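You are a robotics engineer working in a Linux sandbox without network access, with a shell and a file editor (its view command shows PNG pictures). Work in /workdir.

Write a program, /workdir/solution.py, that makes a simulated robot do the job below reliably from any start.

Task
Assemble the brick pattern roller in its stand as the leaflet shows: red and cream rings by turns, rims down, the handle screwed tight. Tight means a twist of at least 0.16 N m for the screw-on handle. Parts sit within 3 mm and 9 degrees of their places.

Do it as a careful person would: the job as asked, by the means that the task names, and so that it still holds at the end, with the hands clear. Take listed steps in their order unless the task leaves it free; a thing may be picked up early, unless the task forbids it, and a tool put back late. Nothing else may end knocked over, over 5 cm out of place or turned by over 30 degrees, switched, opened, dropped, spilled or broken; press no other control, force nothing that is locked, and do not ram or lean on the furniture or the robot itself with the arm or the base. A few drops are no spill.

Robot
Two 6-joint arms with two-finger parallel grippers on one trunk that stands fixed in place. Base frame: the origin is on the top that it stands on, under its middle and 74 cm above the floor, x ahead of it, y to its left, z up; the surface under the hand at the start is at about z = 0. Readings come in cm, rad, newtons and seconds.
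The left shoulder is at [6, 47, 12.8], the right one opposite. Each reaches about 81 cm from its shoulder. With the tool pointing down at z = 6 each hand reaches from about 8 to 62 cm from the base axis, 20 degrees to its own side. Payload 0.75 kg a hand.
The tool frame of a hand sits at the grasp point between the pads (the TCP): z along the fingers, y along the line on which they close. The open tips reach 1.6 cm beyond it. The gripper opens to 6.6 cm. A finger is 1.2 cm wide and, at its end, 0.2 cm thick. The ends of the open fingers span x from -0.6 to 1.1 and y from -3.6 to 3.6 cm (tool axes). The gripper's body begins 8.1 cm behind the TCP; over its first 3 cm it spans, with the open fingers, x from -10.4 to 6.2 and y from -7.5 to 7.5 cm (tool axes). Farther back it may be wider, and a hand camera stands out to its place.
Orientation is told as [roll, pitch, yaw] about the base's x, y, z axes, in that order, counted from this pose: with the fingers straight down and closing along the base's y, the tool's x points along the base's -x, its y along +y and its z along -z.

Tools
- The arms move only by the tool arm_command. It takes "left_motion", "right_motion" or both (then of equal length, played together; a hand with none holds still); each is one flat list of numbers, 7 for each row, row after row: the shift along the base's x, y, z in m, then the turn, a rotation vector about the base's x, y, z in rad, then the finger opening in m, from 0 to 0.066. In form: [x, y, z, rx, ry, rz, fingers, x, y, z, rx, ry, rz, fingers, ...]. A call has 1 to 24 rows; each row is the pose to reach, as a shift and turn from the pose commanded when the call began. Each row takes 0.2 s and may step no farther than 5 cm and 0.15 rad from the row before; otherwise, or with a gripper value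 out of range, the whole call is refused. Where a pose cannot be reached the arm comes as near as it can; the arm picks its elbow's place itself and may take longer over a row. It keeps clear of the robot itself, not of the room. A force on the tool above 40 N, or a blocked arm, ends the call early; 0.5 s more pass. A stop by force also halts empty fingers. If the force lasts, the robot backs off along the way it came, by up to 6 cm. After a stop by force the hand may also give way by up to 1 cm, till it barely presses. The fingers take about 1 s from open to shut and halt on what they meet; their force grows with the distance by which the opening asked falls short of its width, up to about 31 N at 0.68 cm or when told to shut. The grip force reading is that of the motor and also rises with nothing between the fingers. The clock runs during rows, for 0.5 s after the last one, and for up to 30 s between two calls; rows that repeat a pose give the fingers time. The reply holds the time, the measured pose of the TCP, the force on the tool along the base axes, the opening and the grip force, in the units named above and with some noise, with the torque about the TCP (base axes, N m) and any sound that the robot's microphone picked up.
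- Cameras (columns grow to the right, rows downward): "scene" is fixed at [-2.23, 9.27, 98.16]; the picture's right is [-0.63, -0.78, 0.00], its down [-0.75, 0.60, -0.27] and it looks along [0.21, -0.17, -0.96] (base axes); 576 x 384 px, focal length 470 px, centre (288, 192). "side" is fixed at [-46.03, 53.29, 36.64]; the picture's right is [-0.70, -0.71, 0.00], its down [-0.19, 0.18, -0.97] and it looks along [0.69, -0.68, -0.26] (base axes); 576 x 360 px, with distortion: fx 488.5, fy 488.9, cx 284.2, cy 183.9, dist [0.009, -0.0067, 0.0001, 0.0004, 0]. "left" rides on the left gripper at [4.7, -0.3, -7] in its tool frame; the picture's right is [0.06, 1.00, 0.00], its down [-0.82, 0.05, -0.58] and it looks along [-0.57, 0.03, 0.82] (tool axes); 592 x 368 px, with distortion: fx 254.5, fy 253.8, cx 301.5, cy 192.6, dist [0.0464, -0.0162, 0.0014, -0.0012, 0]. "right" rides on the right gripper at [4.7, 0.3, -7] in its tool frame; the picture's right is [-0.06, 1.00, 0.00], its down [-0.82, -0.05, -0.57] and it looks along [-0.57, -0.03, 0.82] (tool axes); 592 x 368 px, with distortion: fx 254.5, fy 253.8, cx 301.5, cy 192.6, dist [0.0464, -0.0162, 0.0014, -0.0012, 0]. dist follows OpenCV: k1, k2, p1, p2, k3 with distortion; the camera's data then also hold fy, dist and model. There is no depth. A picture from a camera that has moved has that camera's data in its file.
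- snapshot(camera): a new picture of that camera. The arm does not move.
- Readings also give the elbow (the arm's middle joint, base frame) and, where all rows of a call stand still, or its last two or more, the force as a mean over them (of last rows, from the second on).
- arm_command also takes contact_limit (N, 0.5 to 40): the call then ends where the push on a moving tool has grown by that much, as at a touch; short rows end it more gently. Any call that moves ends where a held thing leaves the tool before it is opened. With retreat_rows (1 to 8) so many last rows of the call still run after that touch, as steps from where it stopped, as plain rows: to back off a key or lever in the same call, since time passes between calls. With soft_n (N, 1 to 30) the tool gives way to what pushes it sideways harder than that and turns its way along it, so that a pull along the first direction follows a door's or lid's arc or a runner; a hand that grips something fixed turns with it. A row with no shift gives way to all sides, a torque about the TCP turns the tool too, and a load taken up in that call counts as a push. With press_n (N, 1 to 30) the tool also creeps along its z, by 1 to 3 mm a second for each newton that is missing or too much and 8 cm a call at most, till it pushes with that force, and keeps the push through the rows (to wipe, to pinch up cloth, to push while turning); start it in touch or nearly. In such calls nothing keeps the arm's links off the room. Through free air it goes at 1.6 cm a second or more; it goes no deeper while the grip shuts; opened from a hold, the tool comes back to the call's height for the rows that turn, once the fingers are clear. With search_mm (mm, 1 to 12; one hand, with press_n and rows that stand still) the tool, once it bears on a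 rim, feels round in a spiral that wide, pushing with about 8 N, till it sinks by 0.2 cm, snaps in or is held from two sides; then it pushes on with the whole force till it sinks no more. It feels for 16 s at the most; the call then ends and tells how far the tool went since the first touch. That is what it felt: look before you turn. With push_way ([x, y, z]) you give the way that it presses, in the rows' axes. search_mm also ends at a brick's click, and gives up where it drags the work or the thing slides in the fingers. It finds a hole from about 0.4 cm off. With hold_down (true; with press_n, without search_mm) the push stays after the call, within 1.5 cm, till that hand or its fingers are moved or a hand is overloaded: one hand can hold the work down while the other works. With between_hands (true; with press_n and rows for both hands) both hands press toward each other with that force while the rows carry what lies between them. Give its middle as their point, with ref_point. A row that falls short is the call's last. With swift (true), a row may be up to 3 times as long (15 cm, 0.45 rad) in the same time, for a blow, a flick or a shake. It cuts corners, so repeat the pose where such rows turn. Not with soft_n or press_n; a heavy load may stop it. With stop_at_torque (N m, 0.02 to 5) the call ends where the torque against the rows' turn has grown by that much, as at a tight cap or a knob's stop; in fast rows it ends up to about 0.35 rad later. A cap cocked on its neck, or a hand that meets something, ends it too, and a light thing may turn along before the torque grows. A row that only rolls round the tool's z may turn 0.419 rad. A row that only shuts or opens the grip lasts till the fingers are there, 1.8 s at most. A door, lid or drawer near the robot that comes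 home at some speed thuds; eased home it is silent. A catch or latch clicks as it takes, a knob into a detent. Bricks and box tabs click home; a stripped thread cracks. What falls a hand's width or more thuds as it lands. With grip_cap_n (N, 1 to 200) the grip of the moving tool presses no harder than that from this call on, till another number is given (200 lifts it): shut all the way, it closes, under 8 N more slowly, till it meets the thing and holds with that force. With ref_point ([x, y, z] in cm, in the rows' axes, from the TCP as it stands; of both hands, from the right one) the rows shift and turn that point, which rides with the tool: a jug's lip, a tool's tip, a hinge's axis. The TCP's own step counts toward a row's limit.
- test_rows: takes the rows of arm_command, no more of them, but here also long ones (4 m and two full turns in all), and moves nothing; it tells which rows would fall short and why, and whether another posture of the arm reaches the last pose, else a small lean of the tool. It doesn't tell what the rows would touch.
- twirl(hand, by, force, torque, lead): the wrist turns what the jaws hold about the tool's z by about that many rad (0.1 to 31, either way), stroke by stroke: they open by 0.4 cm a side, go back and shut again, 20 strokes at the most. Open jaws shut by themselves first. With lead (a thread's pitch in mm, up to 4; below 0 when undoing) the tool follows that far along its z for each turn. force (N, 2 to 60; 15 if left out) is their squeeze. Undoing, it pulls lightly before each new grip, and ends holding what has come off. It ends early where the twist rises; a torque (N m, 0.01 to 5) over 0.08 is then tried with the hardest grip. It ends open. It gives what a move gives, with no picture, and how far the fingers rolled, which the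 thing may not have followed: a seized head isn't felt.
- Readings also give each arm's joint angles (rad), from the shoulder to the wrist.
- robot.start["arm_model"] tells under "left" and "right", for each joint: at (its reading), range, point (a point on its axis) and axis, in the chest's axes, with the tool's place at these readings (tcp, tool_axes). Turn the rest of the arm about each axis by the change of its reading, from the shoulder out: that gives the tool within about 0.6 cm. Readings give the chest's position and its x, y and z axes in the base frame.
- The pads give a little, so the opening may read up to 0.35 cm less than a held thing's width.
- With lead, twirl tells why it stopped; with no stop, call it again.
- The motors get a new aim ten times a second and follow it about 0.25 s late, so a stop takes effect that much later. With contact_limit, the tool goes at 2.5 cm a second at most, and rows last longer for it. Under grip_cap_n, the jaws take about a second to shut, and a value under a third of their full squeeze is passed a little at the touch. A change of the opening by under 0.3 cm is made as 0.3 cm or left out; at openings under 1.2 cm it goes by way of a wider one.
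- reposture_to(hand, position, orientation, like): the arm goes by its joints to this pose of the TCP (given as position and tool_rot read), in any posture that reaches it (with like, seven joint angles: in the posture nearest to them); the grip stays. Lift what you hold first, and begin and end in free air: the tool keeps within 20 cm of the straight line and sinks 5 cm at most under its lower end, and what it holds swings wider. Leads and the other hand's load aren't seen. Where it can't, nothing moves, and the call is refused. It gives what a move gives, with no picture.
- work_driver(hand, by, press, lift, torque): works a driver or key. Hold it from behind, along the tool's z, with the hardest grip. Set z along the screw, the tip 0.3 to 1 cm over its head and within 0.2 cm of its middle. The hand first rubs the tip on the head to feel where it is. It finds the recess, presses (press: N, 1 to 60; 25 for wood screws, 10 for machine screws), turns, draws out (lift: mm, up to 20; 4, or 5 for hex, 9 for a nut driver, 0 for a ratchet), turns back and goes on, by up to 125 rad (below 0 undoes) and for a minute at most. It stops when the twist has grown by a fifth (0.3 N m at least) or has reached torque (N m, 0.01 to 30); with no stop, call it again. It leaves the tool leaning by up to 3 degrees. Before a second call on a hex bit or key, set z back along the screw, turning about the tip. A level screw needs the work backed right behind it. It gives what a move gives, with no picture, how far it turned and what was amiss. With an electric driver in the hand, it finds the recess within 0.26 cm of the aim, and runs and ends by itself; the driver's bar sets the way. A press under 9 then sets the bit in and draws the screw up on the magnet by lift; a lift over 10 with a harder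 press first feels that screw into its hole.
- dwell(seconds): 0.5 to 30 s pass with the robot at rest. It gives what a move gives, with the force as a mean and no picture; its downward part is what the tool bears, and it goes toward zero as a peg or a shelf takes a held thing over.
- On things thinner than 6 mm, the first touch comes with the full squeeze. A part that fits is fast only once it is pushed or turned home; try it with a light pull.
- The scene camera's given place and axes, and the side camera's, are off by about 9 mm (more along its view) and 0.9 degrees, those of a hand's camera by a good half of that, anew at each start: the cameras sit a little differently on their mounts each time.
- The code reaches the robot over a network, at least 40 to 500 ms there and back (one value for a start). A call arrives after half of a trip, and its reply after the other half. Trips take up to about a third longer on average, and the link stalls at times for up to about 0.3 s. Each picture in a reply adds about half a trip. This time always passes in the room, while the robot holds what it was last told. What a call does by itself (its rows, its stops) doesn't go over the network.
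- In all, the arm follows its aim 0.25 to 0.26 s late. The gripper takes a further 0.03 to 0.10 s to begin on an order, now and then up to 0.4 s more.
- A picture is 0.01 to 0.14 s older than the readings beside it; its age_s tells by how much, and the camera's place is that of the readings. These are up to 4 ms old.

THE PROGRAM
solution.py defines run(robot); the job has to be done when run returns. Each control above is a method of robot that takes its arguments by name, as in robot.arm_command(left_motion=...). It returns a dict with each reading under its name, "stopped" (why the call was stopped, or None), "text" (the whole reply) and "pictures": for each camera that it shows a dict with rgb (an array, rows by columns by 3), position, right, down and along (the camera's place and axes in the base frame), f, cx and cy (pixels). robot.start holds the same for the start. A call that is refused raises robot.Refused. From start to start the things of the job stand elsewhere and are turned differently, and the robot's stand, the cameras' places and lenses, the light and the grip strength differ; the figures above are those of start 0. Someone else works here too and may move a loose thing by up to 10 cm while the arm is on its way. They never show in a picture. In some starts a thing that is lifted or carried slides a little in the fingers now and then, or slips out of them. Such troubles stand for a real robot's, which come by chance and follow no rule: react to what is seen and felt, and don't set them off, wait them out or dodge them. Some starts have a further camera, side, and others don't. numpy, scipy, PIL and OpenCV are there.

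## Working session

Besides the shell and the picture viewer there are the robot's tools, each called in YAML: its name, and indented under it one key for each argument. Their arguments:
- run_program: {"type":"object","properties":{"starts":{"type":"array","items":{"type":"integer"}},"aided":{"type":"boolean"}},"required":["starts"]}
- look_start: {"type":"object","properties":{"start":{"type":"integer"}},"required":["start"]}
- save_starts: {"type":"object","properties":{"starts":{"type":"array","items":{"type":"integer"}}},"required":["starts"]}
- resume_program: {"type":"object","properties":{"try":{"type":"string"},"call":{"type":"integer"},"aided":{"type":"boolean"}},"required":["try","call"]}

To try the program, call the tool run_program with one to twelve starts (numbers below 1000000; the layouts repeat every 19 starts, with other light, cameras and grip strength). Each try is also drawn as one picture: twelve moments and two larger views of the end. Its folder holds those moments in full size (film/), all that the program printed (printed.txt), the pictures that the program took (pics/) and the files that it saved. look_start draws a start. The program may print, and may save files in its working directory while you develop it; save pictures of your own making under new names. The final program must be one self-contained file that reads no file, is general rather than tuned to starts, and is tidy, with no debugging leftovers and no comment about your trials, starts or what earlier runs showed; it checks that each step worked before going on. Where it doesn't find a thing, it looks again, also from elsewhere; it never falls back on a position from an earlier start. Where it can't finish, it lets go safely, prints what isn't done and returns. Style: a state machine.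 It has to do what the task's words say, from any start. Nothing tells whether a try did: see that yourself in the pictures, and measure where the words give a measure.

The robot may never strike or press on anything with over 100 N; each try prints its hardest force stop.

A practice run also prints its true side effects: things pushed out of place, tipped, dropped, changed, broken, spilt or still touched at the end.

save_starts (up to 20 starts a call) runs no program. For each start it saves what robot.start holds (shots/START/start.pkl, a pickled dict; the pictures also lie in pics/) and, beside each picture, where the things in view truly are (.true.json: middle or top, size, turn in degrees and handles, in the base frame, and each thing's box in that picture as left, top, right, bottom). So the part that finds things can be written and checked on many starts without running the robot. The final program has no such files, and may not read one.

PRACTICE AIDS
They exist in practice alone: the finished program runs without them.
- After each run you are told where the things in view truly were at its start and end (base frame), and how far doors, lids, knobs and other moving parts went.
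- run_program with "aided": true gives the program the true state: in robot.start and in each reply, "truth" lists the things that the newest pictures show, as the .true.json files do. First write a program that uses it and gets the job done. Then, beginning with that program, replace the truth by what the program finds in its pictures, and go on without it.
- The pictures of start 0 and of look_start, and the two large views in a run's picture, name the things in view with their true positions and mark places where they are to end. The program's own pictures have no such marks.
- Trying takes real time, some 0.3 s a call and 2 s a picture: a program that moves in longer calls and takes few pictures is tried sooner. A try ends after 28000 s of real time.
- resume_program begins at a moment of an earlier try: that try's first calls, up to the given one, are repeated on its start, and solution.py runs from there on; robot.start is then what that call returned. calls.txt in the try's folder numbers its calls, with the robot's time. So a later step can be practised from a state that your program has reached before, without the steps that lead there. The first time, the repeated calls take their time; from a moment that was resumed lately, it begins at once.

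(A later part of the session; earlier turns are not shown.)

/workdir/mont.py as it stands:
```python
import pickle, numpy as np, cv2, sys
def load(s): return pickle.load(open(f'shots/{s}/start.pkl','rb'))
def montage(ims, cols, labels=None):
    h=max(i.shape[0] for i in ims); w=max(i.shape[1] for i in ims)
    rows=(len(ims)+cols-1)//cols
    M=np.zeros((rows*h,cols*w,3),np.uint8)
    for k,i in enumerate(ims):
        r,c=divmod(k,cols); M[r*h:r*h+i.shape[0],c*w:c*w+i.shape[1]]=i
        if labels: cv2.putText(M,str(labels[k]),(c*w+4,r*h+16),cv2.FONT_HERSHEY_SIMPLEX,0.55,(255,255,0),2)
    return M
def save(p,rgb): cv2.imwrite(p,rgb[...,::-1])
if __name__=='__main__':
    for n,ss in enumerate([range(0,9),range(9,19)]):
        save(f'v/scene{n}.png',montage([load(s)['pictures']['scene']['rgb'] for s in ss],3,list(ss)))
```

View /workdir/v/scene0.png

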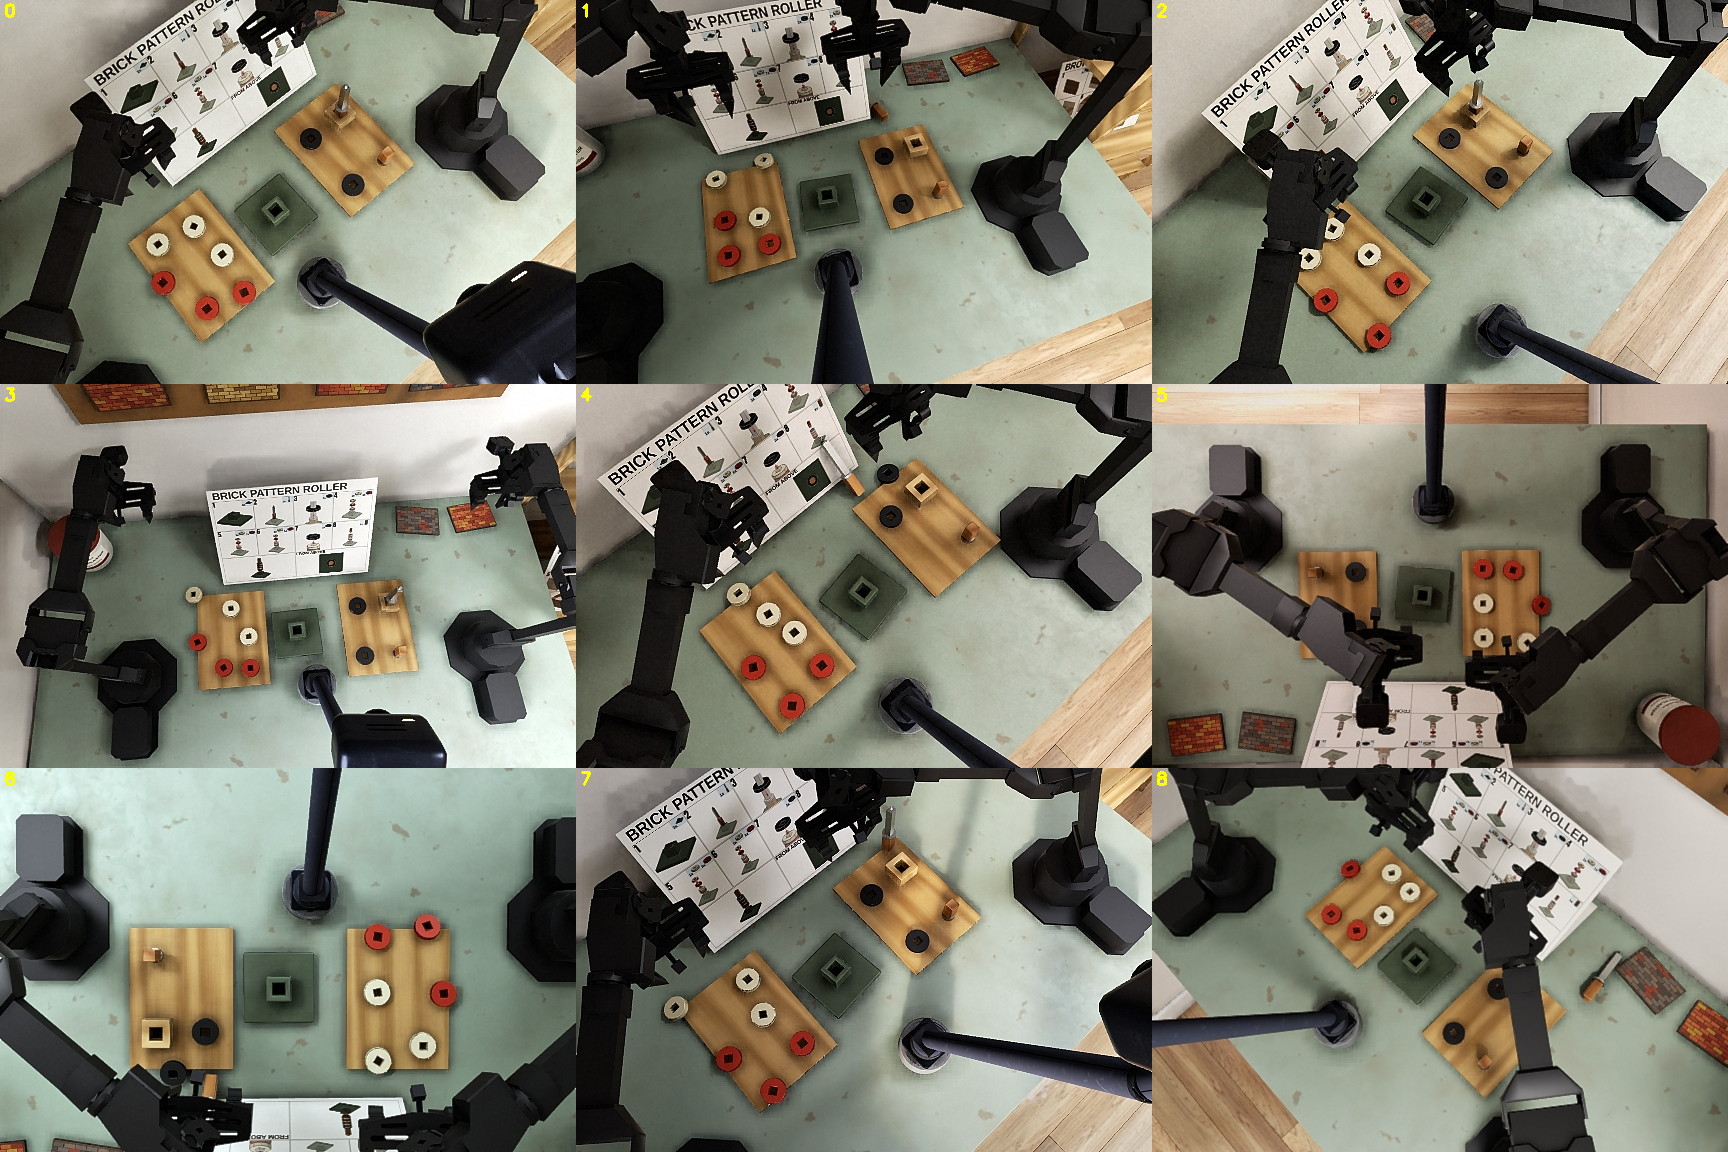

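View /workdir/v/scene1.png

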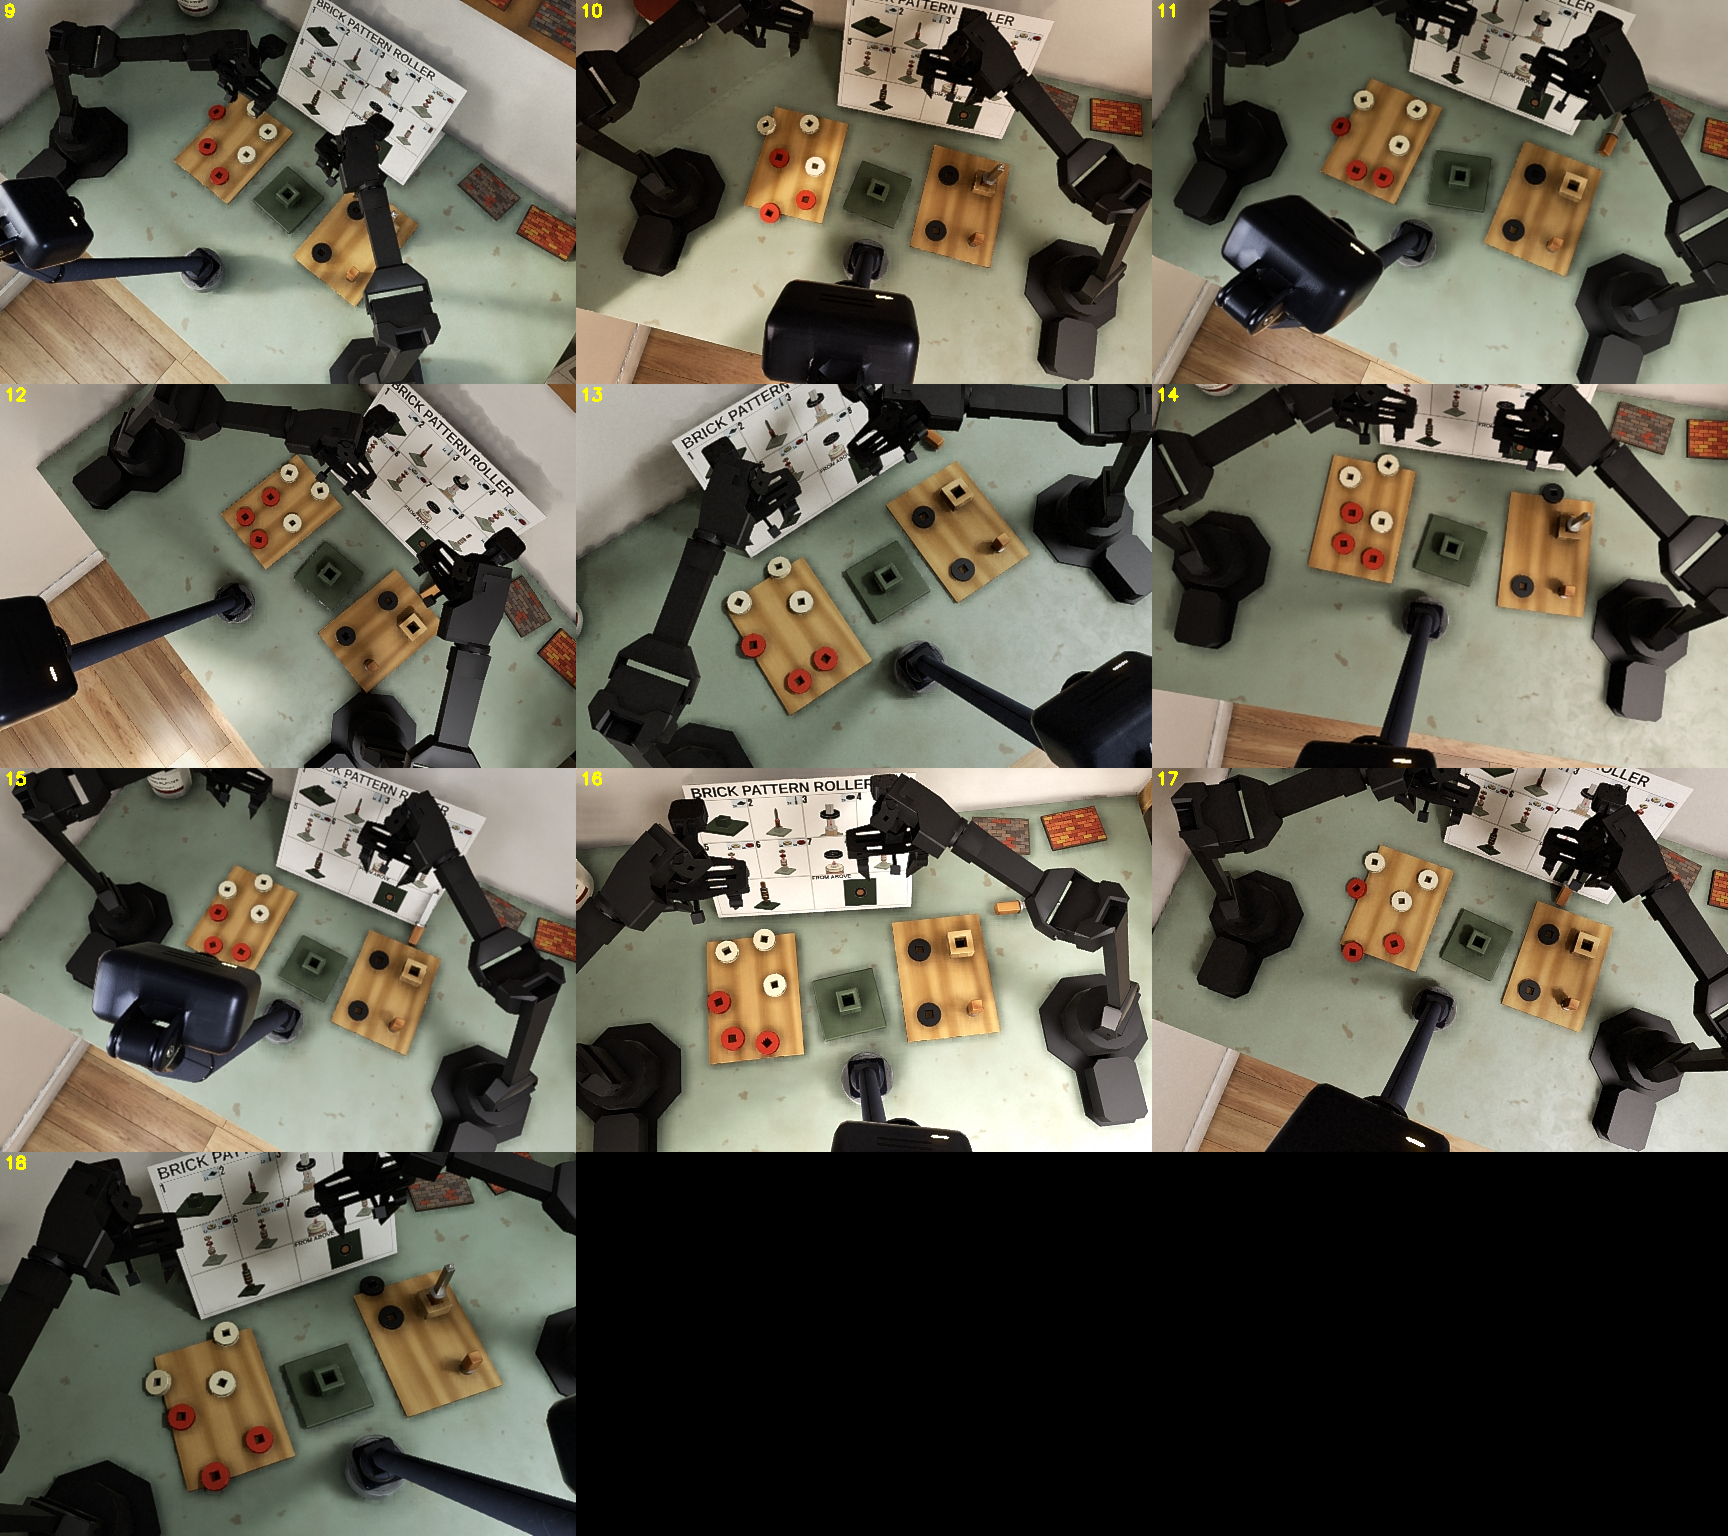

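```bash
cd /workdir; python3 -c "
import json,glob,pickle
for s in range(19):
    T={}
    for f in glob.glob(f'shots/{s}/pics/*.true.json'):
        for x in json.load(open(f))['things']:
            T[(x['name'],tuple(x['centre']))]=x
    d=pickle.load(open(f'shots/{s}/start.pkl','rb'))
    print('---',s, list(d['pictures']), d['left_position'], d['left_tool_rot'], d['right_position'], d['right_tool_rot'], d['arm_model']['left']['point'][1], d['chest position'])
    for k,x in sorted(T.items()):
        n=x['name']
        if n in ('roller axle','roller stand','roller leaflet','screw-on handle','axle parts board') or (x['tilt']!=0 and ('ring' in n or 'disc' in n)) or 'disc' in n:
            print('  ',n,x['centre'],x['yaw'],x['tilt'],x['foot_top_z'])
"
```

```text
--- 0 ['scene', 'right', 'left', 'side'] [32.54, 13.45, 21.83] [0.012, 0.01, -0.005] [36.42, -20.29, 21.87] [-0.01, 0.009, 0.005] [6.0, 47.0, 0.0] [0.01, -0.01, 12.79]
   axle parts board [19.5, -23.5, 1.9] -90.0 0 [0.0, 3.8]
   end disc [11.5, -19.0, 1.3] -90.0 0 [0.8, 1.7]
   end disc [25.5, -19.0, 1.3] -90.0 0 [0.8, 1.7]
   roller axle [25.5, -27.5, 8.3] -90.0 0 [1.0, 15.6]
   roller leaflet [46.6, -9.7, 13.3] -89.0 0 [0.0, 26.5]
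   roller stand [17.3, -2.1, 2.5] -89.0 0 [0.0, 5.0]
   screw-on handle [11.5, -28.0, 3.6] -90.0 0 [0.8, 6.3]
--- 1 ['scene', 'right', 'left', 'side'] [31.97, 14.86, 21.82] [0.012, 0.01, -0.005] [31.61, -15.62, 21.83] [-0.012, 0.01, 0.007] [6.0, 47.0, 0.0] [0.0, -0.02, 12.81]
   axle parts board [19.5, -23.5, 1.9] -90.0 0 [0.0, 3.8]
   cream pattern ring [33.3, 11.1, 1.2] 60.0 16 [-0.2, 2.6]
   end disc [11.5, -19.0, 1.3] -90.0 0 [0.8, 1.7]
   end disc [25.5, -19.0, 1.3] -90.0 0 [0.8, 1.7]
   roller axle [43.8, -21.1, 1.4] -73.0 94 [-0.6, 3.4]
   roller leaflet [48.6, 1.3, 13.3] -90.0 0 [0.0, 26.5]
   roller stand [17.5, -2.0, 2.5] -97.0 0 [0.0, 5.0]
   screw-on handle [11.5, -28.0, 3.6] -90.0 0 [0.8, 6.3]
--- 2 ['scene', 'right', 'left', 'side'] [34.12, 8.69, 23.7] [0.014, 0.009, -0.005] [34.28, -23.87, 26.6] [-0.009, 0.01, 0.004] [6.0, 47.0, 0.0] [0.01, -0.0, 12.8]
   axle parts board [29.5, -28.5, 1.9] -90.0 0 [0.0, 3.8]
   end disc [21.5, -24.0, 1.3] -90.0 0 [0.8, 1.7]
   end disc [35.5, -24.0, 1.3] -90.0 0 [0.8, 1.7]
   roller axle [35.5, -32.5, 8.3] -90.0 0 [1.0, 15.6]
   roller leaflet [57.1, -10.6, 13.3] -86.0 0 [0.0, 26.5]
   roller stand [28.5, -9.1, 2.5] -82.0 0 [0.0, 5.0]
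   screw-on handle [21.5, -33.0, 3.6] -90.0 0 [0.8, 6.3]
--- 3 ['scene', 'right', 'left', 'side'] [39.01, 40.39, 27.03] [0.005, 0.014, -0.002] [39.58, -47.07, 20.33] [-0.002, 0.014, -0.003] [6.0, 47.0, 0.0] [0.01, 0.01, 12.8]
   axle parts board [14.5, -18.5, 1.9] -90.0 0 [0.0, 3.8]
   cream pattern ring [27.8, 31.9, 1.1] 89.0 15 [-0.1, 2.4]
   end disc [6.5, -14.0, 1.3] -90.0 0 [0.8, 1.7]
   end disc [20.5, -14.0, 1.3] -90.0 0 [0.8, 1.7]
   roller axle [20.5, -22.5, 8.3] -90.0 0 [1.0, 15.6]
   roller stand [14.4, 3.8, 2.5] -88.0 0 [0.0, 5.0]
   screw-on handle [6.5, -23.0, 3.6] -90.0 0 [0.8, 6.3]
--- 4 ['scene', 'right', 'left', 'side'] [34.69, 6.18, 24.34] [0.012, 0.009, -0.003] [33.67, -24.73, 25.3] [-0.011, 0.01, 0.003] [6.0, 47.0, 0.0] [0.0, 0.01, 12.79]
   axle parts board [24.5, -28.5, 1.9] -90.0 0 [0.0, 3.8]
   cream pattern ring [38.1, 10.6, 1.2] -91.0 17 [0.0, 2.4]
   end disc [30.5, -24.0, 1.3] -90.0 0 [0.8, 1.7]
   end disc [38.6, -30.4, 1.0] -177.0 14 [0.0, 2.0]
   roller axle [44.5, -22.2, 5.7] -175.0 48 [-0.3, 11.8]
   roller leaflet [53.7, -5.8, 13.3] -89.0 0 [0.0, 26.5]
   roller stand [21.4, -8.2, 2.5] -79.0 0 [0.0, 5.0]
   screw-on handle [16.5, -33.0, 3.6] -90.0 0 [0.8, 6.3]
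--- 5 ['scene', 'right', 'left', 'side'] [33.05, 12.27, 21.77] [0.014, 0.009, -0.003] [27.16, -9.81, 27.9] [-0.014, 0.007, 0.004] [6.0, 47.0, 0.0] [0.01, -0.0, 12.8]
   axle parts board [24.5, -23.5, 1.9] -90.0 0 [0.0, 3.8]
   end disc [16.5, -19.0, 1.3] -90.0 0 [0.8, 1.7]
   end disc [30.5, -19.0, 1.3] -90.0 0 [0.8, 1.7]
   red pattern ring [25.1, 26.2, 1.3] 141.0 20 [-0.3, 2.9]
   roller axle [43.6, -17.9, 5.8] 0.0 47 [-0.3, 11.8]
   roller leaflet [53.5, -5.8, 13.3] -91.0 0 [0.0, 26.5]
   roller stand [22.1, -2.8, 2.5] -96.0 0 [0.0, 5.0]
   screw-on handle [16.5, -28.0, 3.6] -90.0 0 [0.8, 6.3]
--- 6 ['scene', 'right', 'left', 'side'] [32.91, 12.69, 26.18] [0.012, 0.007, -0.002] [31.39, -16.16, 21.83] [-0.011, 0.011, 0.005] [6.0, 47.0, 0.0] [0.02, 0.02, 12.79]
   axle parts board [19.5, -23.5, 1.9] -90.0 0 [0.0, 3.8]
   end disc [25.5, -19.0, 1.3] -90.0 0 [0.8, 1.7]
   end disc [33.2, -24.9, 1.1] 93.0 15 [0.0, 2.2]
   red pattern ring [6.2, 21.6, 1.3] -157.0 19 [-0.2, 2.7]
   roller axle [39.0, -18.1, 6.1] 88.0 43 [-0.3, 12.5]
   roller leaflet [47.7, -3.5, 13.3] -90.0 0 [0.0, 26.5]
   roller stand [17.4, -5.5, 2.5] -90.0 0 [0.0, 5.0]
   screw-on handle [11.5, -28.0, 3.6] -90.0 0 [0.8, 6.3]
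--- 7 ['scene', 'right', 'left', 'side'] [34.49, 23.51, 21.9] [0.009, 0.01, -0.002] [33.71, -10.14, 21.74] [-0.012, 0.01, 0.009] [6.0, 47.0, 0.0] [-0.01, -0.0, 12.8]
   axle parts board [24.5, -18.5, 1.9] -90.0 0 [0.0, 3.8]
   cream pattern ring [37.9, 31.1, 1.1] -84.0 15 [-0.2, 2.5]
   end disc [16.5, -14.0, 1.3] -90.0 0 [0.8, 1.7]
   end disc [30.5, -14.0, 1.3] -90.0 0 [0.8, 1.7]
   roller axle [37.1, -24.8, 8.1] 13.0 0 [0.8, 15.4]
   roller leaflet [52.1, -2.4, 13.3] -90.0 0 [0.0, 26.5]
   roller stand [22.2, 3.0, 2.5] -83.0 0 [0.0, 5.0]
   screw-on handle [16.5, -23.0, 3.6] -90.0 0 [0.8, 6.3]
--- 8 ['scene', 'right', 'left', 'side'] [33.18, 12.02, 25.88] [0.012, 0.011, -0.004] [31.33, -16.26, 23.91] [-0.011, 0.009, 0.005] [6.0, 47.0, 0.0] [-0.01, 0.0, 12.8]
   axle parts board [24.5, -23.5, 1.9] -90.0 0 [0.0, 3.8]
   end disc [16.5, -19.0, 1.3] -90.0 0 [0.8, 1.7]
   end disc [30.5, -19.0, 1.3] -90.0 0 [0.8, 1.7]
   red pattern ring [27.1, 26.9, 1.1] 164.0 15 [-0.1, 2.4]
   roller axle [49.3, -33.4, 1.3] -85.0 96 [-0.9, 3.5]
   roller leaflet [52.4, -0.6, 13.3] -91.0 0 [0.0, 26.5]
   roller stand [21.6, -2.1, 2.5] -88.0 0 [0.0, 5.0]
   screw-on handle [16.5, -28.0, 3.6] -90.0 0 [0.8, 6.3]
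--- 9 ['scene', 'right', 'left', 'side'] [32.98, 12.41, 21.83] [0.012, 0.009, -0.005] [31.75, -15.35, 21.82] [-0.013, 0.011, 0.005] [6.0, 47.0, 0.0] [0.01, 0.02, 12.81]
   axle parts board [29.5, -23.5, 1.9] -90.0 0 [0.0, 3.8]
   end disc [21.5, -19.0, 1.3] -90.0 0 [0.8, 1.7]
   end disc [35.5, -19.0, 1.3] -90.0 0 [0.8, 1.7]
   red pattern ring [33.9, 26.5, 1.2] 163.0 18 [-0.2, 2.6]
   roller axle [35.5, -27.5, 8.3] -90.0 0 [1.0, 15.6]
   roller leaflet [58.3, -3.0, 13.3] -90.0 0 [0.0, 26.5]
   roller stand [27.1, -4.0, 2.5] -94.0 0 [0.0, 5.0]
   screw-on handle [21.5, -28.0, 3.6] -90.0 0 [0.8, 6.3]
--- 10 ['scene', 'right', 'left', 'side'] [32.64, 26.17, 28.16] [0.01, 0.011, -0.002] [34.2, -8.51, 21.75] [-0.012, 0.009, 0.003] [6.0, 47.0, 0.0] [-0.0, 0.0, 12.8]
   axle parts board [19.0, -19.0, 1.9] -92.0 0 [0.0, 3.8]
   cream pattern ring [27.0, 31.5, 1.2] -59.0 18 [-0.2, 2.7]
   end disc [11.1, -14.2, 1.3] -92.0 0 [0.8, 1.7]
   end disc [25.1, -14.7, 1.3] -92.0 0 [0.8, 1.7]
   red pattern ring [6.0, 24.3, 1.2] 78.0 17 [-0.1, 2.6]
   roller axle [24.8, -23.2, 8.3] -92.0 0 [1.0, 15.6]
   roller leaflet [47.0, -4.7, 13.3] -88.0 0 [0.0, 26.5]
   roller stand [16.6, 0.9, 2.5] -98.0 0 [0.0, 5.0]
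   screw-on handle [10.8, -23.2, 3.6] -92.0 0 [0.8, 6.3]
--- 11 ['scene', 'right', 'left', 'side'] [33.94, 9.65, 25.92] [0.014, 0.009, -0.005] [30.59, -17.56, 26.71] [-0.011, 0.007, 0.002] [6.0, 47.0, 0.0] [-0.0, 0.01, 12.81]
   axle parts board [19.5, -23.5, 1.9] -90.0 0 [0.0, 3.8]
   end disc [11.5, -19.0, 1.3] -90.0 0 [0.8, 1.7]
   end disc [25.5, -19.0, 1.3] -90.0 0 [0.8, 1.7]
   red pattern ring [18.9, 26.9, 1.2] 96.0 17 [-0.1, 2.5]
   roller axle [43.1, -32.5, 1.4] -98.0 94 [-1.2, 3.9]
   roller leaflet [48.0, -2.9, 13.3] -91.0 0 [0.0, 26.5]
   roller stand [17.5, -3.8, 2.5] -76.0 0 [0.0, 5.0]
   screw-on handle [11.5, -28.0, 3.6] -90.0 0 [0.8, 6.3]
--- 12 ['scene', 'right', 'left', 'side'] [34.8, 5.34, 21.73] [0.014, 0.01, -0.005] [33.22, -25.33, 28.1] [-0.011, 0.012, 0.003] [6.0, 47.0, 0.0] [-0.0, -0.01, 12.83]
   axle parts board [24.5, -28.5, 1.9] -90.0 0 [0.0, 3.8]
   end disc [16.5, -24.0, 1.3] -90.0 0 [0.8, 1.7]
   end disc [30.5, -24.0, 1.3] -90.0 0 [0.8, 1.7]
   roller axle [43.8, -29.1, 5.5] 177.0 50 [-0.3, 11.4]
   roller leaflet [52.4, -7.9, 13.3] -86.0 0 [0.0, 26.5]
   roller stand [23.0, -9.5, 2.5] -80.0 0 [0.0, 5.0]
   screw-on handle [16.5, -33.0, 3.6] -90.0 0 [0.8, 6.3]
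--- 13 ['scene', 'right', 'left', 'side'] [33.48, 10.91, 21.78] [0.012, 0.011, -0.004] [32.35, -14.04, 21.79] [-0.012, 0.011, 0.005] [6.0, 47.0, 0.0] [0.01, -0.0, 12.81]
   axle parts board [19.5, -23.5, 1.9] -90.0 0 [0.0, 3.8]
   cream pattern ring [33.0, 12.3, 1.2] 74.0 18 [-0.2, 2.6]
   end disc [11.5, -19.0, 1.3] -90.0 0 [0.8, 1.7]
   end disc [25.5, -19.0, 1.3] -90.0 0 [0.8, 1.7]
   roller axle [44.1, -30.4, 1.3] -79.0 96 [-0.9, 3.5]
   roller leaflet [48.5, -4.7, 13.3] -89.0 0 [0.0, 26.5]
   roller stand [18.2, -4.8, 2.5] -92.0 0 [0.0, 5.0]
   screw-on handle [11.5, -28.0, 3.6] -90.0 0 [0.8, 6.3]
--- 14 ['scene', 'right', 'left', 'side'] [32.44, 13.83, 21.81] [0.012, 0.007, -0.005] [32.23, -14.2, 21.81] [-0.014, 0.011, 0.005] [6.0, 47.0, 0.0] [0.02, 0.01, 12.82]
   axle parts board [18.8, -24.1, 1.9] -88.0 0 [0.0, 3.8]
   end disc [10.6, -19.8, 1.3] -88.0 0 [0.8, 1.7]
   end disc [32.4, -23.5, 1.1] -83.0 15 [0.0, 2.2]
   roller axle [24.9, -27.9, 8.3] -88.0 0 [1.0, 15.6]
   roller leaflet [47.5, -4.1, 13.3] -89.0 0 [0.0, 26.5]
   roller stand [16.1, -3.1, 2.5] -99.0 0 [0.0, 5.0]
   screw-on handle [10.9, -28.8, 3.6] -88.0 0 [0.8, 6.3]
--- 15 ['scene', 'right', 'left', 'side'] [35.08, 28.56, 21.9] [0.009, 0.012, -0.001] [34.64, -6.84, 21.69] [-0.014, 0.01, 0.006] [6.0, 47.0, 0.0] [-0.01, -0.01, 12.82]
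   axle parts board [18.9, -19.0, 1.9] -88.0 0 [0.0, 3.8]
   end disc [10.8, -14.8, 1.3] -88.0 0 [0.8, 1.7]
   end disc [24.8, -14.3, 1.3] -88.0 0 [0.8, 1.7]
   roller axle [38.4, -19.6, 5.8] -87.0 46 [-0.3, 12.0]
   roller leaflet [47.4, 0.3, 13.3] -89.0 0 [0.0, 26.5]
   roller stand [15.6, -0.6, 2.5] -92.0 0 [0.0, 5.0]
   screw-on handle [11.1, -23.8, 3.6] -88.0 0 [0.8, 6.3]
--- 16 ['scene', 'right', 'left', 'side'] [27.5, 22.3, 30.58] [0.011, 0.007, -0.002] [34.57, -7.01, 21.73] [-0.014, 0.007, 0.005] [6.0, 47.0, 0.0] [-0.0, -0.02, 12.81]
   axle parts board [19.5, -18.5, 1.9] -90.0 0 [0.0, 3.8]
   end disc [11.5, -14.0, 1.3] -90.0 0 [0.8, 1.7]
   end disc [25.5, -14.0, 1.3] -90.0 0 [0.8, 1.7]
   roller axle [32.9, -38.9, 1.3] 2.0 96 [-0.9, 3.5]
   roller leaflet [46.5, 6.8, 13.3] -93.0 0 [0.0, 26.5]
   roller stand [15.6, 2.0, 2.5] -83.0 0 [0.0, 5.0]
   screw-on handle [11.5, -23.0, 3.6] -90.0 0 [0.8, 6.3]
--- 17 ['scene', 'right', 'left', 'side'] [32.98, 12.53, 24.19] [0.014, 0.007, -0.004] [31.62, -15.64, 21.86] [-0.011, 0.008, 0.005] [6.0, 47.0, 0.0] [0.01, -0.01, 12.81]
   axle parts board [19.5, -23.5, 1.9] -90.0 0 [0.0, 3.8]
   end disc [11.5, -19.0, 1.3] -90.0 0 [0.8, 1.7]
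   end disc [25.5, -19.0, 1.3] -90.0 0 [0.8, 1.7]
   red pattern ring [5.8, 22.2, 1.2] 100.0 16 [-0.1, 2.4]
   red pattern ring [20.2, 27.1, 1.1] 60.0 14 [-0.2, 2.4]
   roller axle [38.6, -19.4, 6.1] -2.0 43 [-0.3, 12.5]
   roller leaflet [47.6, -9.3, 13.3] -91.0 0 [0.0, 26.5]
   roller stand [17.4, -4.2, 2.5] -95.0 0 [0.0, 5.0]
   screw-on handle [11.5, -28.0, 3.6] -90.0 0 [0.8, 6.3]
--- 18 ['scene', 'right', 'left', 'side'] [32.01, 26.93, 26.57] [0.009, 0.011, -0.002] [34.24, -8.6, 21.75] [-0.014, 0.011, 0.003] [6.0, 47.0, 0.0] [-0.01, -0.01, 12.79]
   axle parts board [19.5, -18.5, 1.9] -90.0 0 [0.0, 3.8]
   cream pattern ring [27.0, 31.3, 1.3] 71.0 19 [-0.2, 2.8]
   end disc [25.5, -14.0, 1.3] -90.0 0 [0.8, 1.7]
   end disc [33.3, -13.3, 1.1] 0.0 15 [0.0, 2.1]
   roller axle [25.5, -22.5, 8.3] -90.0 0 [1.0, 15.6]
   roller leaflet [47.9, 0.0, 13.3] -88.0 0 [0.0, 26.5]
   roller stand [16.7, 2.2, 2.5] -89.0 0 [0.0, 5.0]
   screw-on handle [11.5, -23.0, 3.6] -90.0 0 [0.8, 6.3]
```

look_start:
  start: 4

```text
t: 0.0
left_position: [34.69, 6.18, 24.34]
left_tool_rot: [0.012, 0.009, -0.003]
left_wrist_force: [0.4, 0.3, -0.2]
left_moment: [0.03, 0.0, -0.02]
left_gripper_width: 6.61
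left_finger_force: 0.0
left_joint angles: [0.958, 0.609, 0.0, 0.609, 0.0, 1.937, 0.953]
left_elbow: [18.68, 29.01, 34.0]
right_position: [33.67, -24.73, 25.3]
right_tool_rot: [-0.011, 0.01, 0.003]
right_wrist_force: [-0.2, 0.8, -0.8]
right_moment: [0.04, 0.03, 0.01]
right_gripper_width: 6.61
right_finger_force: 0.1
right_joint angles: [0.677, -0.002, 0.0, 1.491, -0.002, 1.669, 0.674]
right_elbow: [10.59, -43.3, 42.79]
chest position: [0.0, 0.01, 12.79]
chest axes: [[1.0, 0.0004, 0.0], [-0.0004, 1.0, 0.0], [0.0, 0.0, 1.0]]
pictures: runs/002_start4/pics/000_scene.png, runs/002_start4/pics/000_right.png, runs/002_start4/pics/000_left.png, runs/002_start4/pics/000_side.png
```

View /workdir/runs/002_start4/pics/000_side.png

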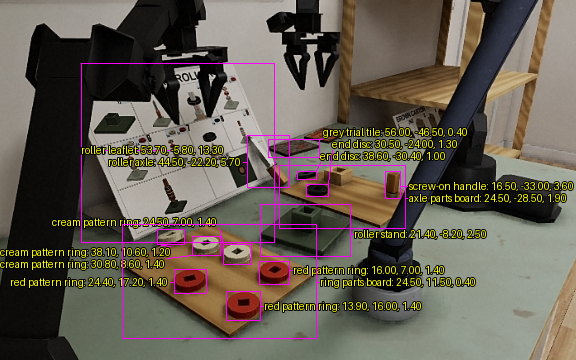

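```bash
cd /workdir; python3 -c "
from mont import *
for n,ss in enumerate([range(0,9),range(9,19)]):
    save(f'v/side{n}.png',montage([load(s)['pictures']['side']['rgb'] for s in ss],3,list(ss)))
    save(f'v/right{n}.png',montage([load(s)['pictures']['right']['rgb'] for s in ss],3,list(ss)))
"
```

```text
(no output)
```

View /workdir/v/side0.png

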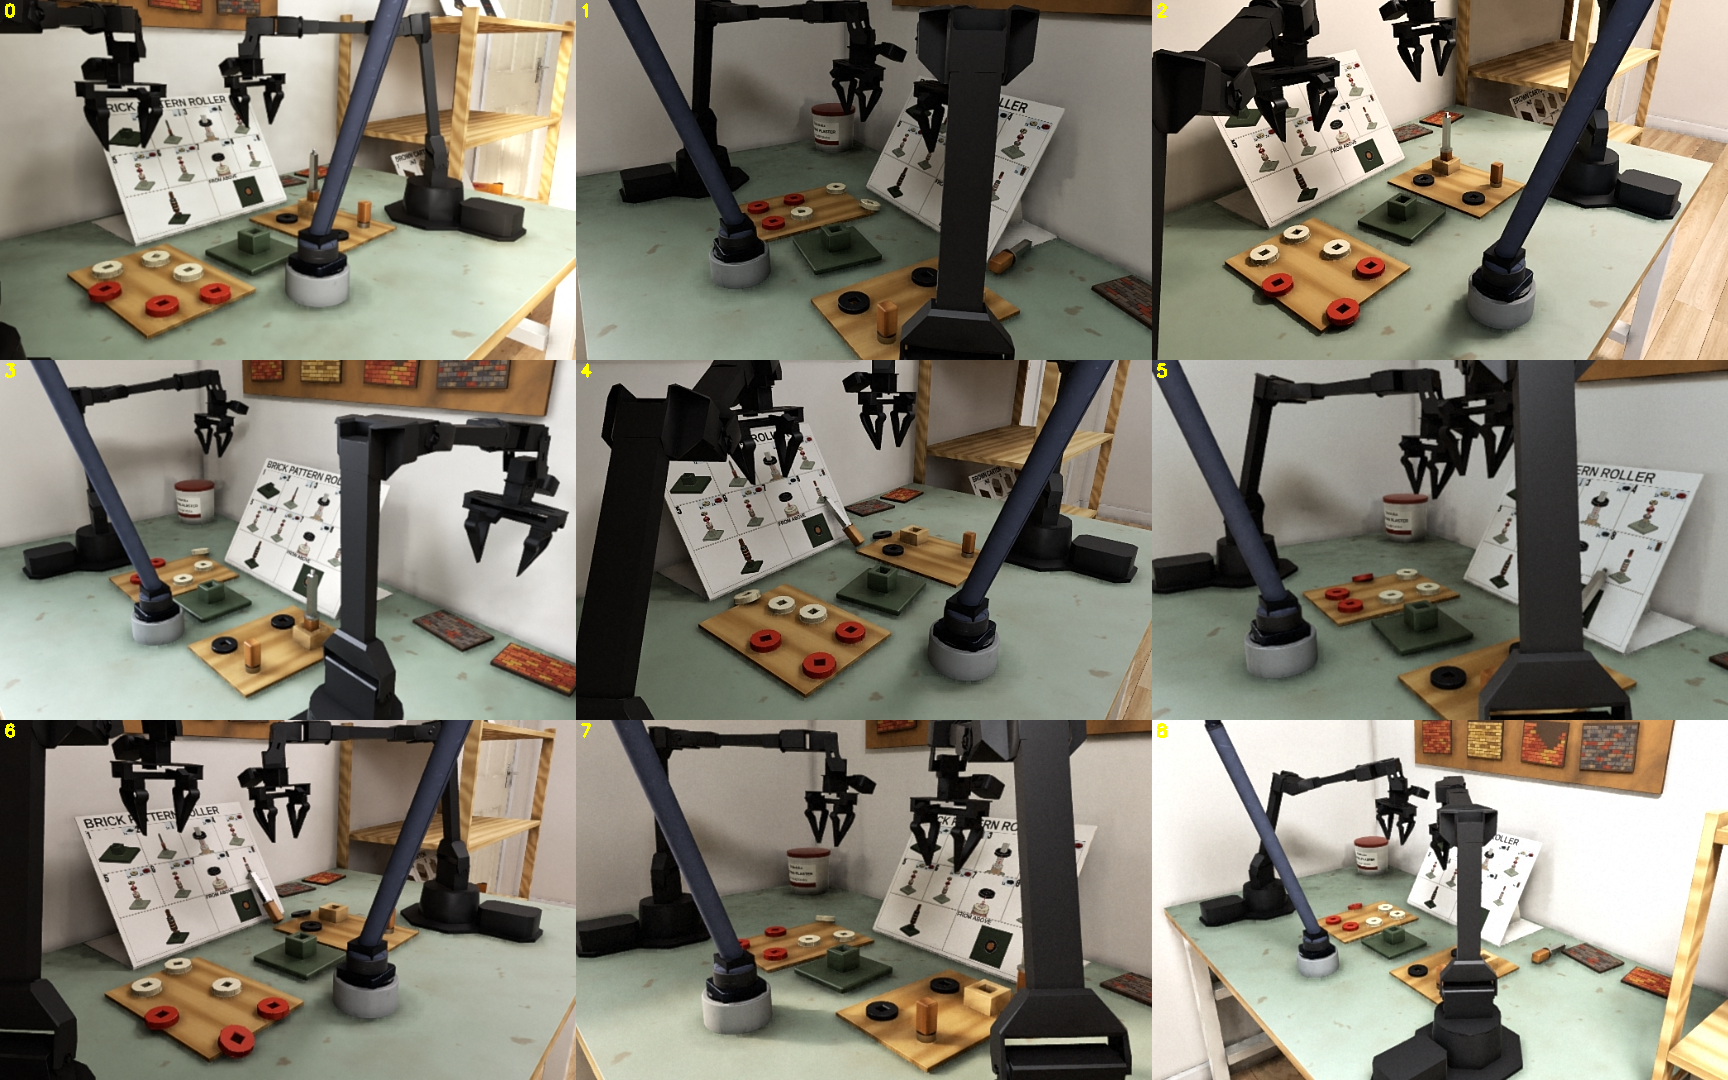

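View /workdir/v/right0.png

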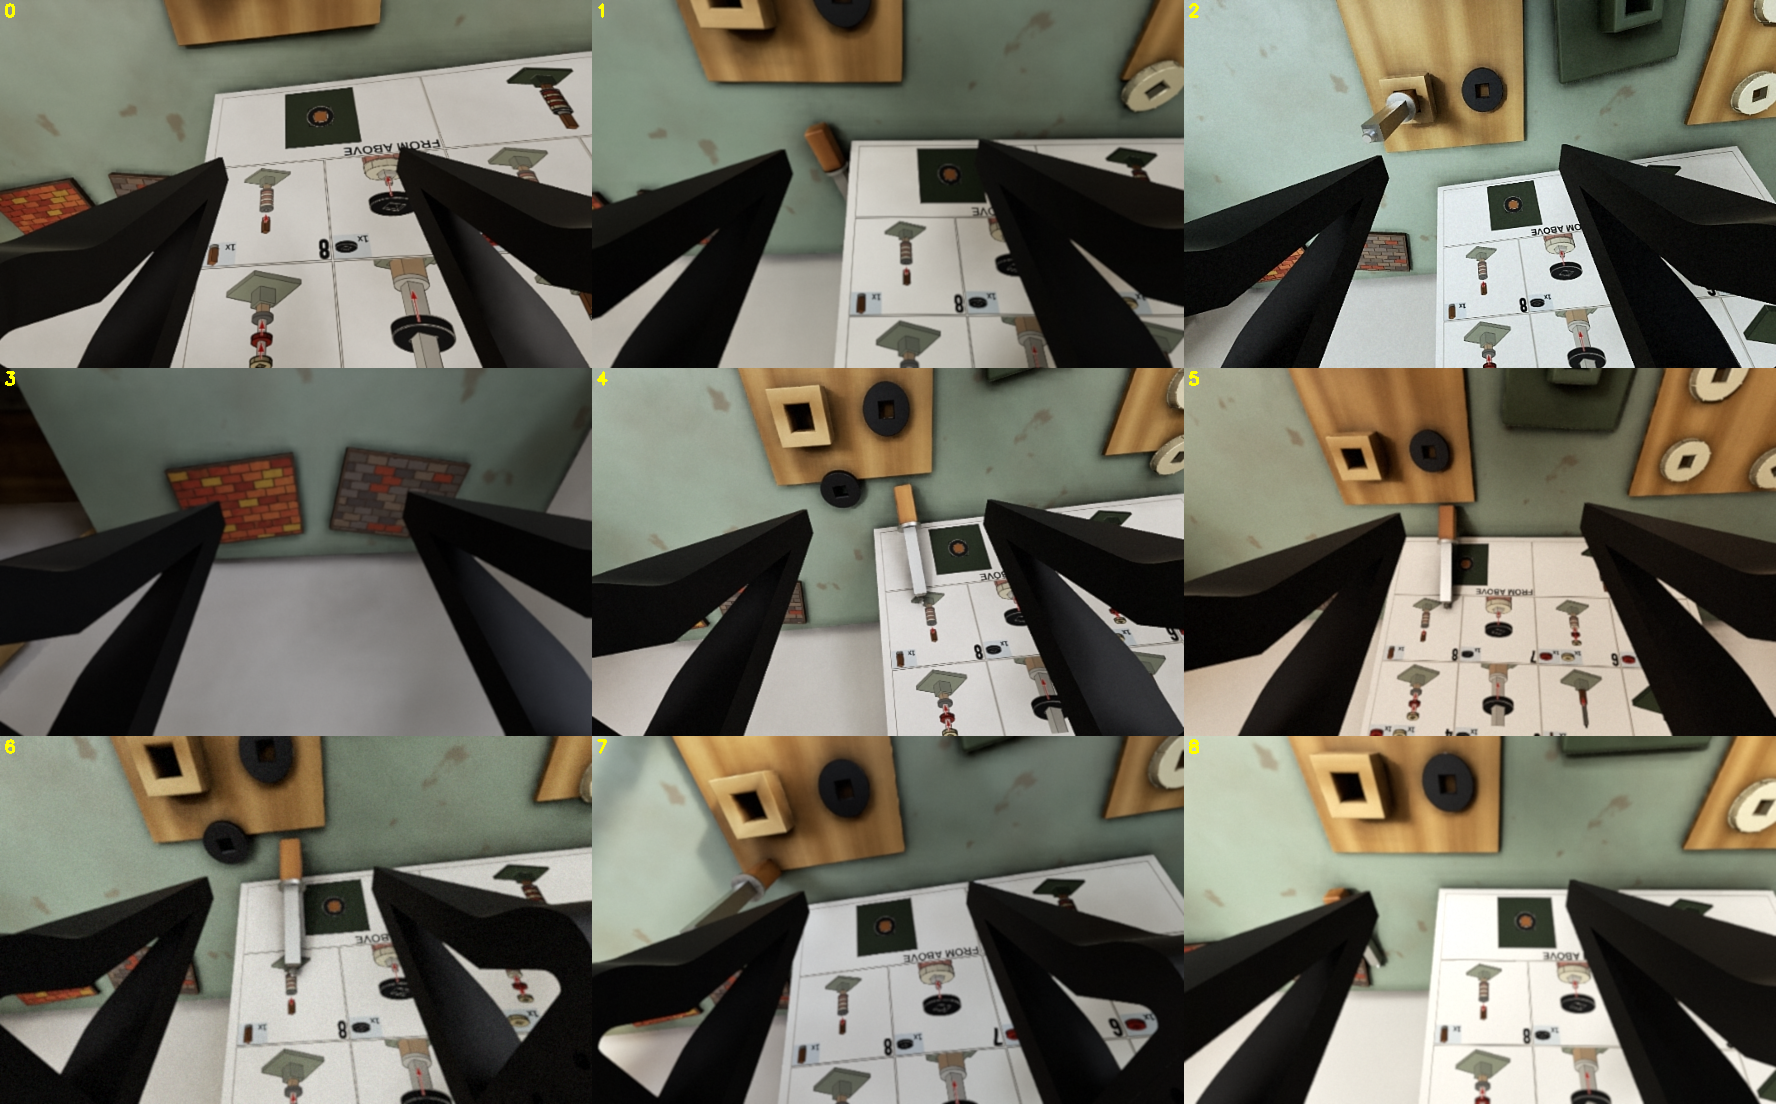

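```bash
cd /workdir
cat > solution.py <<'E'
import numpy as np, pickle, os, time, sys
from scipy.spatial.transform import Rotation as Rot
R0=np.diag([-1.,1,-1])
def rpy(r,p,y): return Rot.from_euler('xyz',[r,p,y]).as_matrix()@R0
class Bot:
    def __init__(s,robot):
        s.r=robot; s.last=robot.start; s.g={'left':.066,'right':.066}
    def pose(s,h):
        return np.array(s.last[h+'_position']), rpy(*s.last[h+'_tool_rot'])
    def rel(s,h,d,rv=(0,0,0),g=None,step=3.0,rstep=0.12,**k):
        d=np.array(d,float); rv=np.array(rv,float)
        if g is not None: s.g[h]=g
        n=int(max(1,np.ceil(np.linalg.norm(d)/step),np.ceil(np.linalg.norm(rv)/rstep)))
        rows=[]
        for i in range(1,n+1): rows+=list(d/100*i/n)+list(rv*i/n)+[s.g[h]]
        s.last=s.r.arm_command(**{h+'_motion':[float(x) for x in rows]},**k)
        return s.last
    def go(s,h,p,R,it=2):
        for i in range(it):
            p0,Rc=s.pose(h)
            s.rel(h,np.array(p)-p0,Rot.from_matrix(R@Rc.T).as_rotvec())
        p0,Rc=s.pose(h)
        print('go',h,np.round(p,1),'err',np.round(p0-p,2),np.round(Rot.from_matrix(Rc@R.T).as_rotvec(),3),s.last['stopped'],s.last['t'], list(s.last['pictures']))
    def snap(s,c):
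        s.last=s.r.snapshot(camera=c); return s.last['pictures'][c]
def run(robot):
    print(os.getcwd(), __file__, os.path.exists('/workdir/mont.py'))
    b=Bot(robot)
    print(list(robot.start.keys()))
    b.go('left',[25,30,22],rpy(0,0,0))
    print(b.last['text'])
    print(list(b.last.keys()))
    b.snap('scene')
    print(b.last['text'])
    b.go('right',[30,-20,25],rpy(0,0,0))
    # leaflet
    for y,z in [(-21,22),(-10,22),(0,22),(0,14),(-10,14),(-19,14)]:
        b.go('right',[37 if z>20 else 34,y,z],rpy(0,-0.45,0))
        b.snap('right')
    b.go('right',[33,-10,25],rpy(0,0,0))
    b.go('right',[25.5,-27.5,19],rpy(0,0,0)); b.snap('right')
    b.go('right',[21,-27.5,19],rpy(0,0,0)); b.snap('right')
    b.go('right',[21,-19,19],rpy(0,0,0))
    b.go('right',[25.5,-18,8],rpy(0,0,0)); b.snap('right')
    b.go('right',[17.3,-2.1,10],rpy(0,0,0)); b.snap('right')
    b.go('right',[17.3,-2.1,15],rpy(0,0,0)); b.snap('right')
    b.go('right',[12,-28,15],rpy(0,0,0))
    b.go('right',[12,-28,9],rpy(0,0,0)); b.snap('right')
    b.go('left',[26.3,13,5],rpy(0,0,0)); b.snap('left')
    b.go('left',[20.9,24.8,5],rpy(0,0,0)); b.snap('left')
    b.go('left',[17.9,24.8,5],rpy(0,-0.6,0)); b.snap('left')
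    print(b.last.get('truth'))
E
```

```text
(no output)
```

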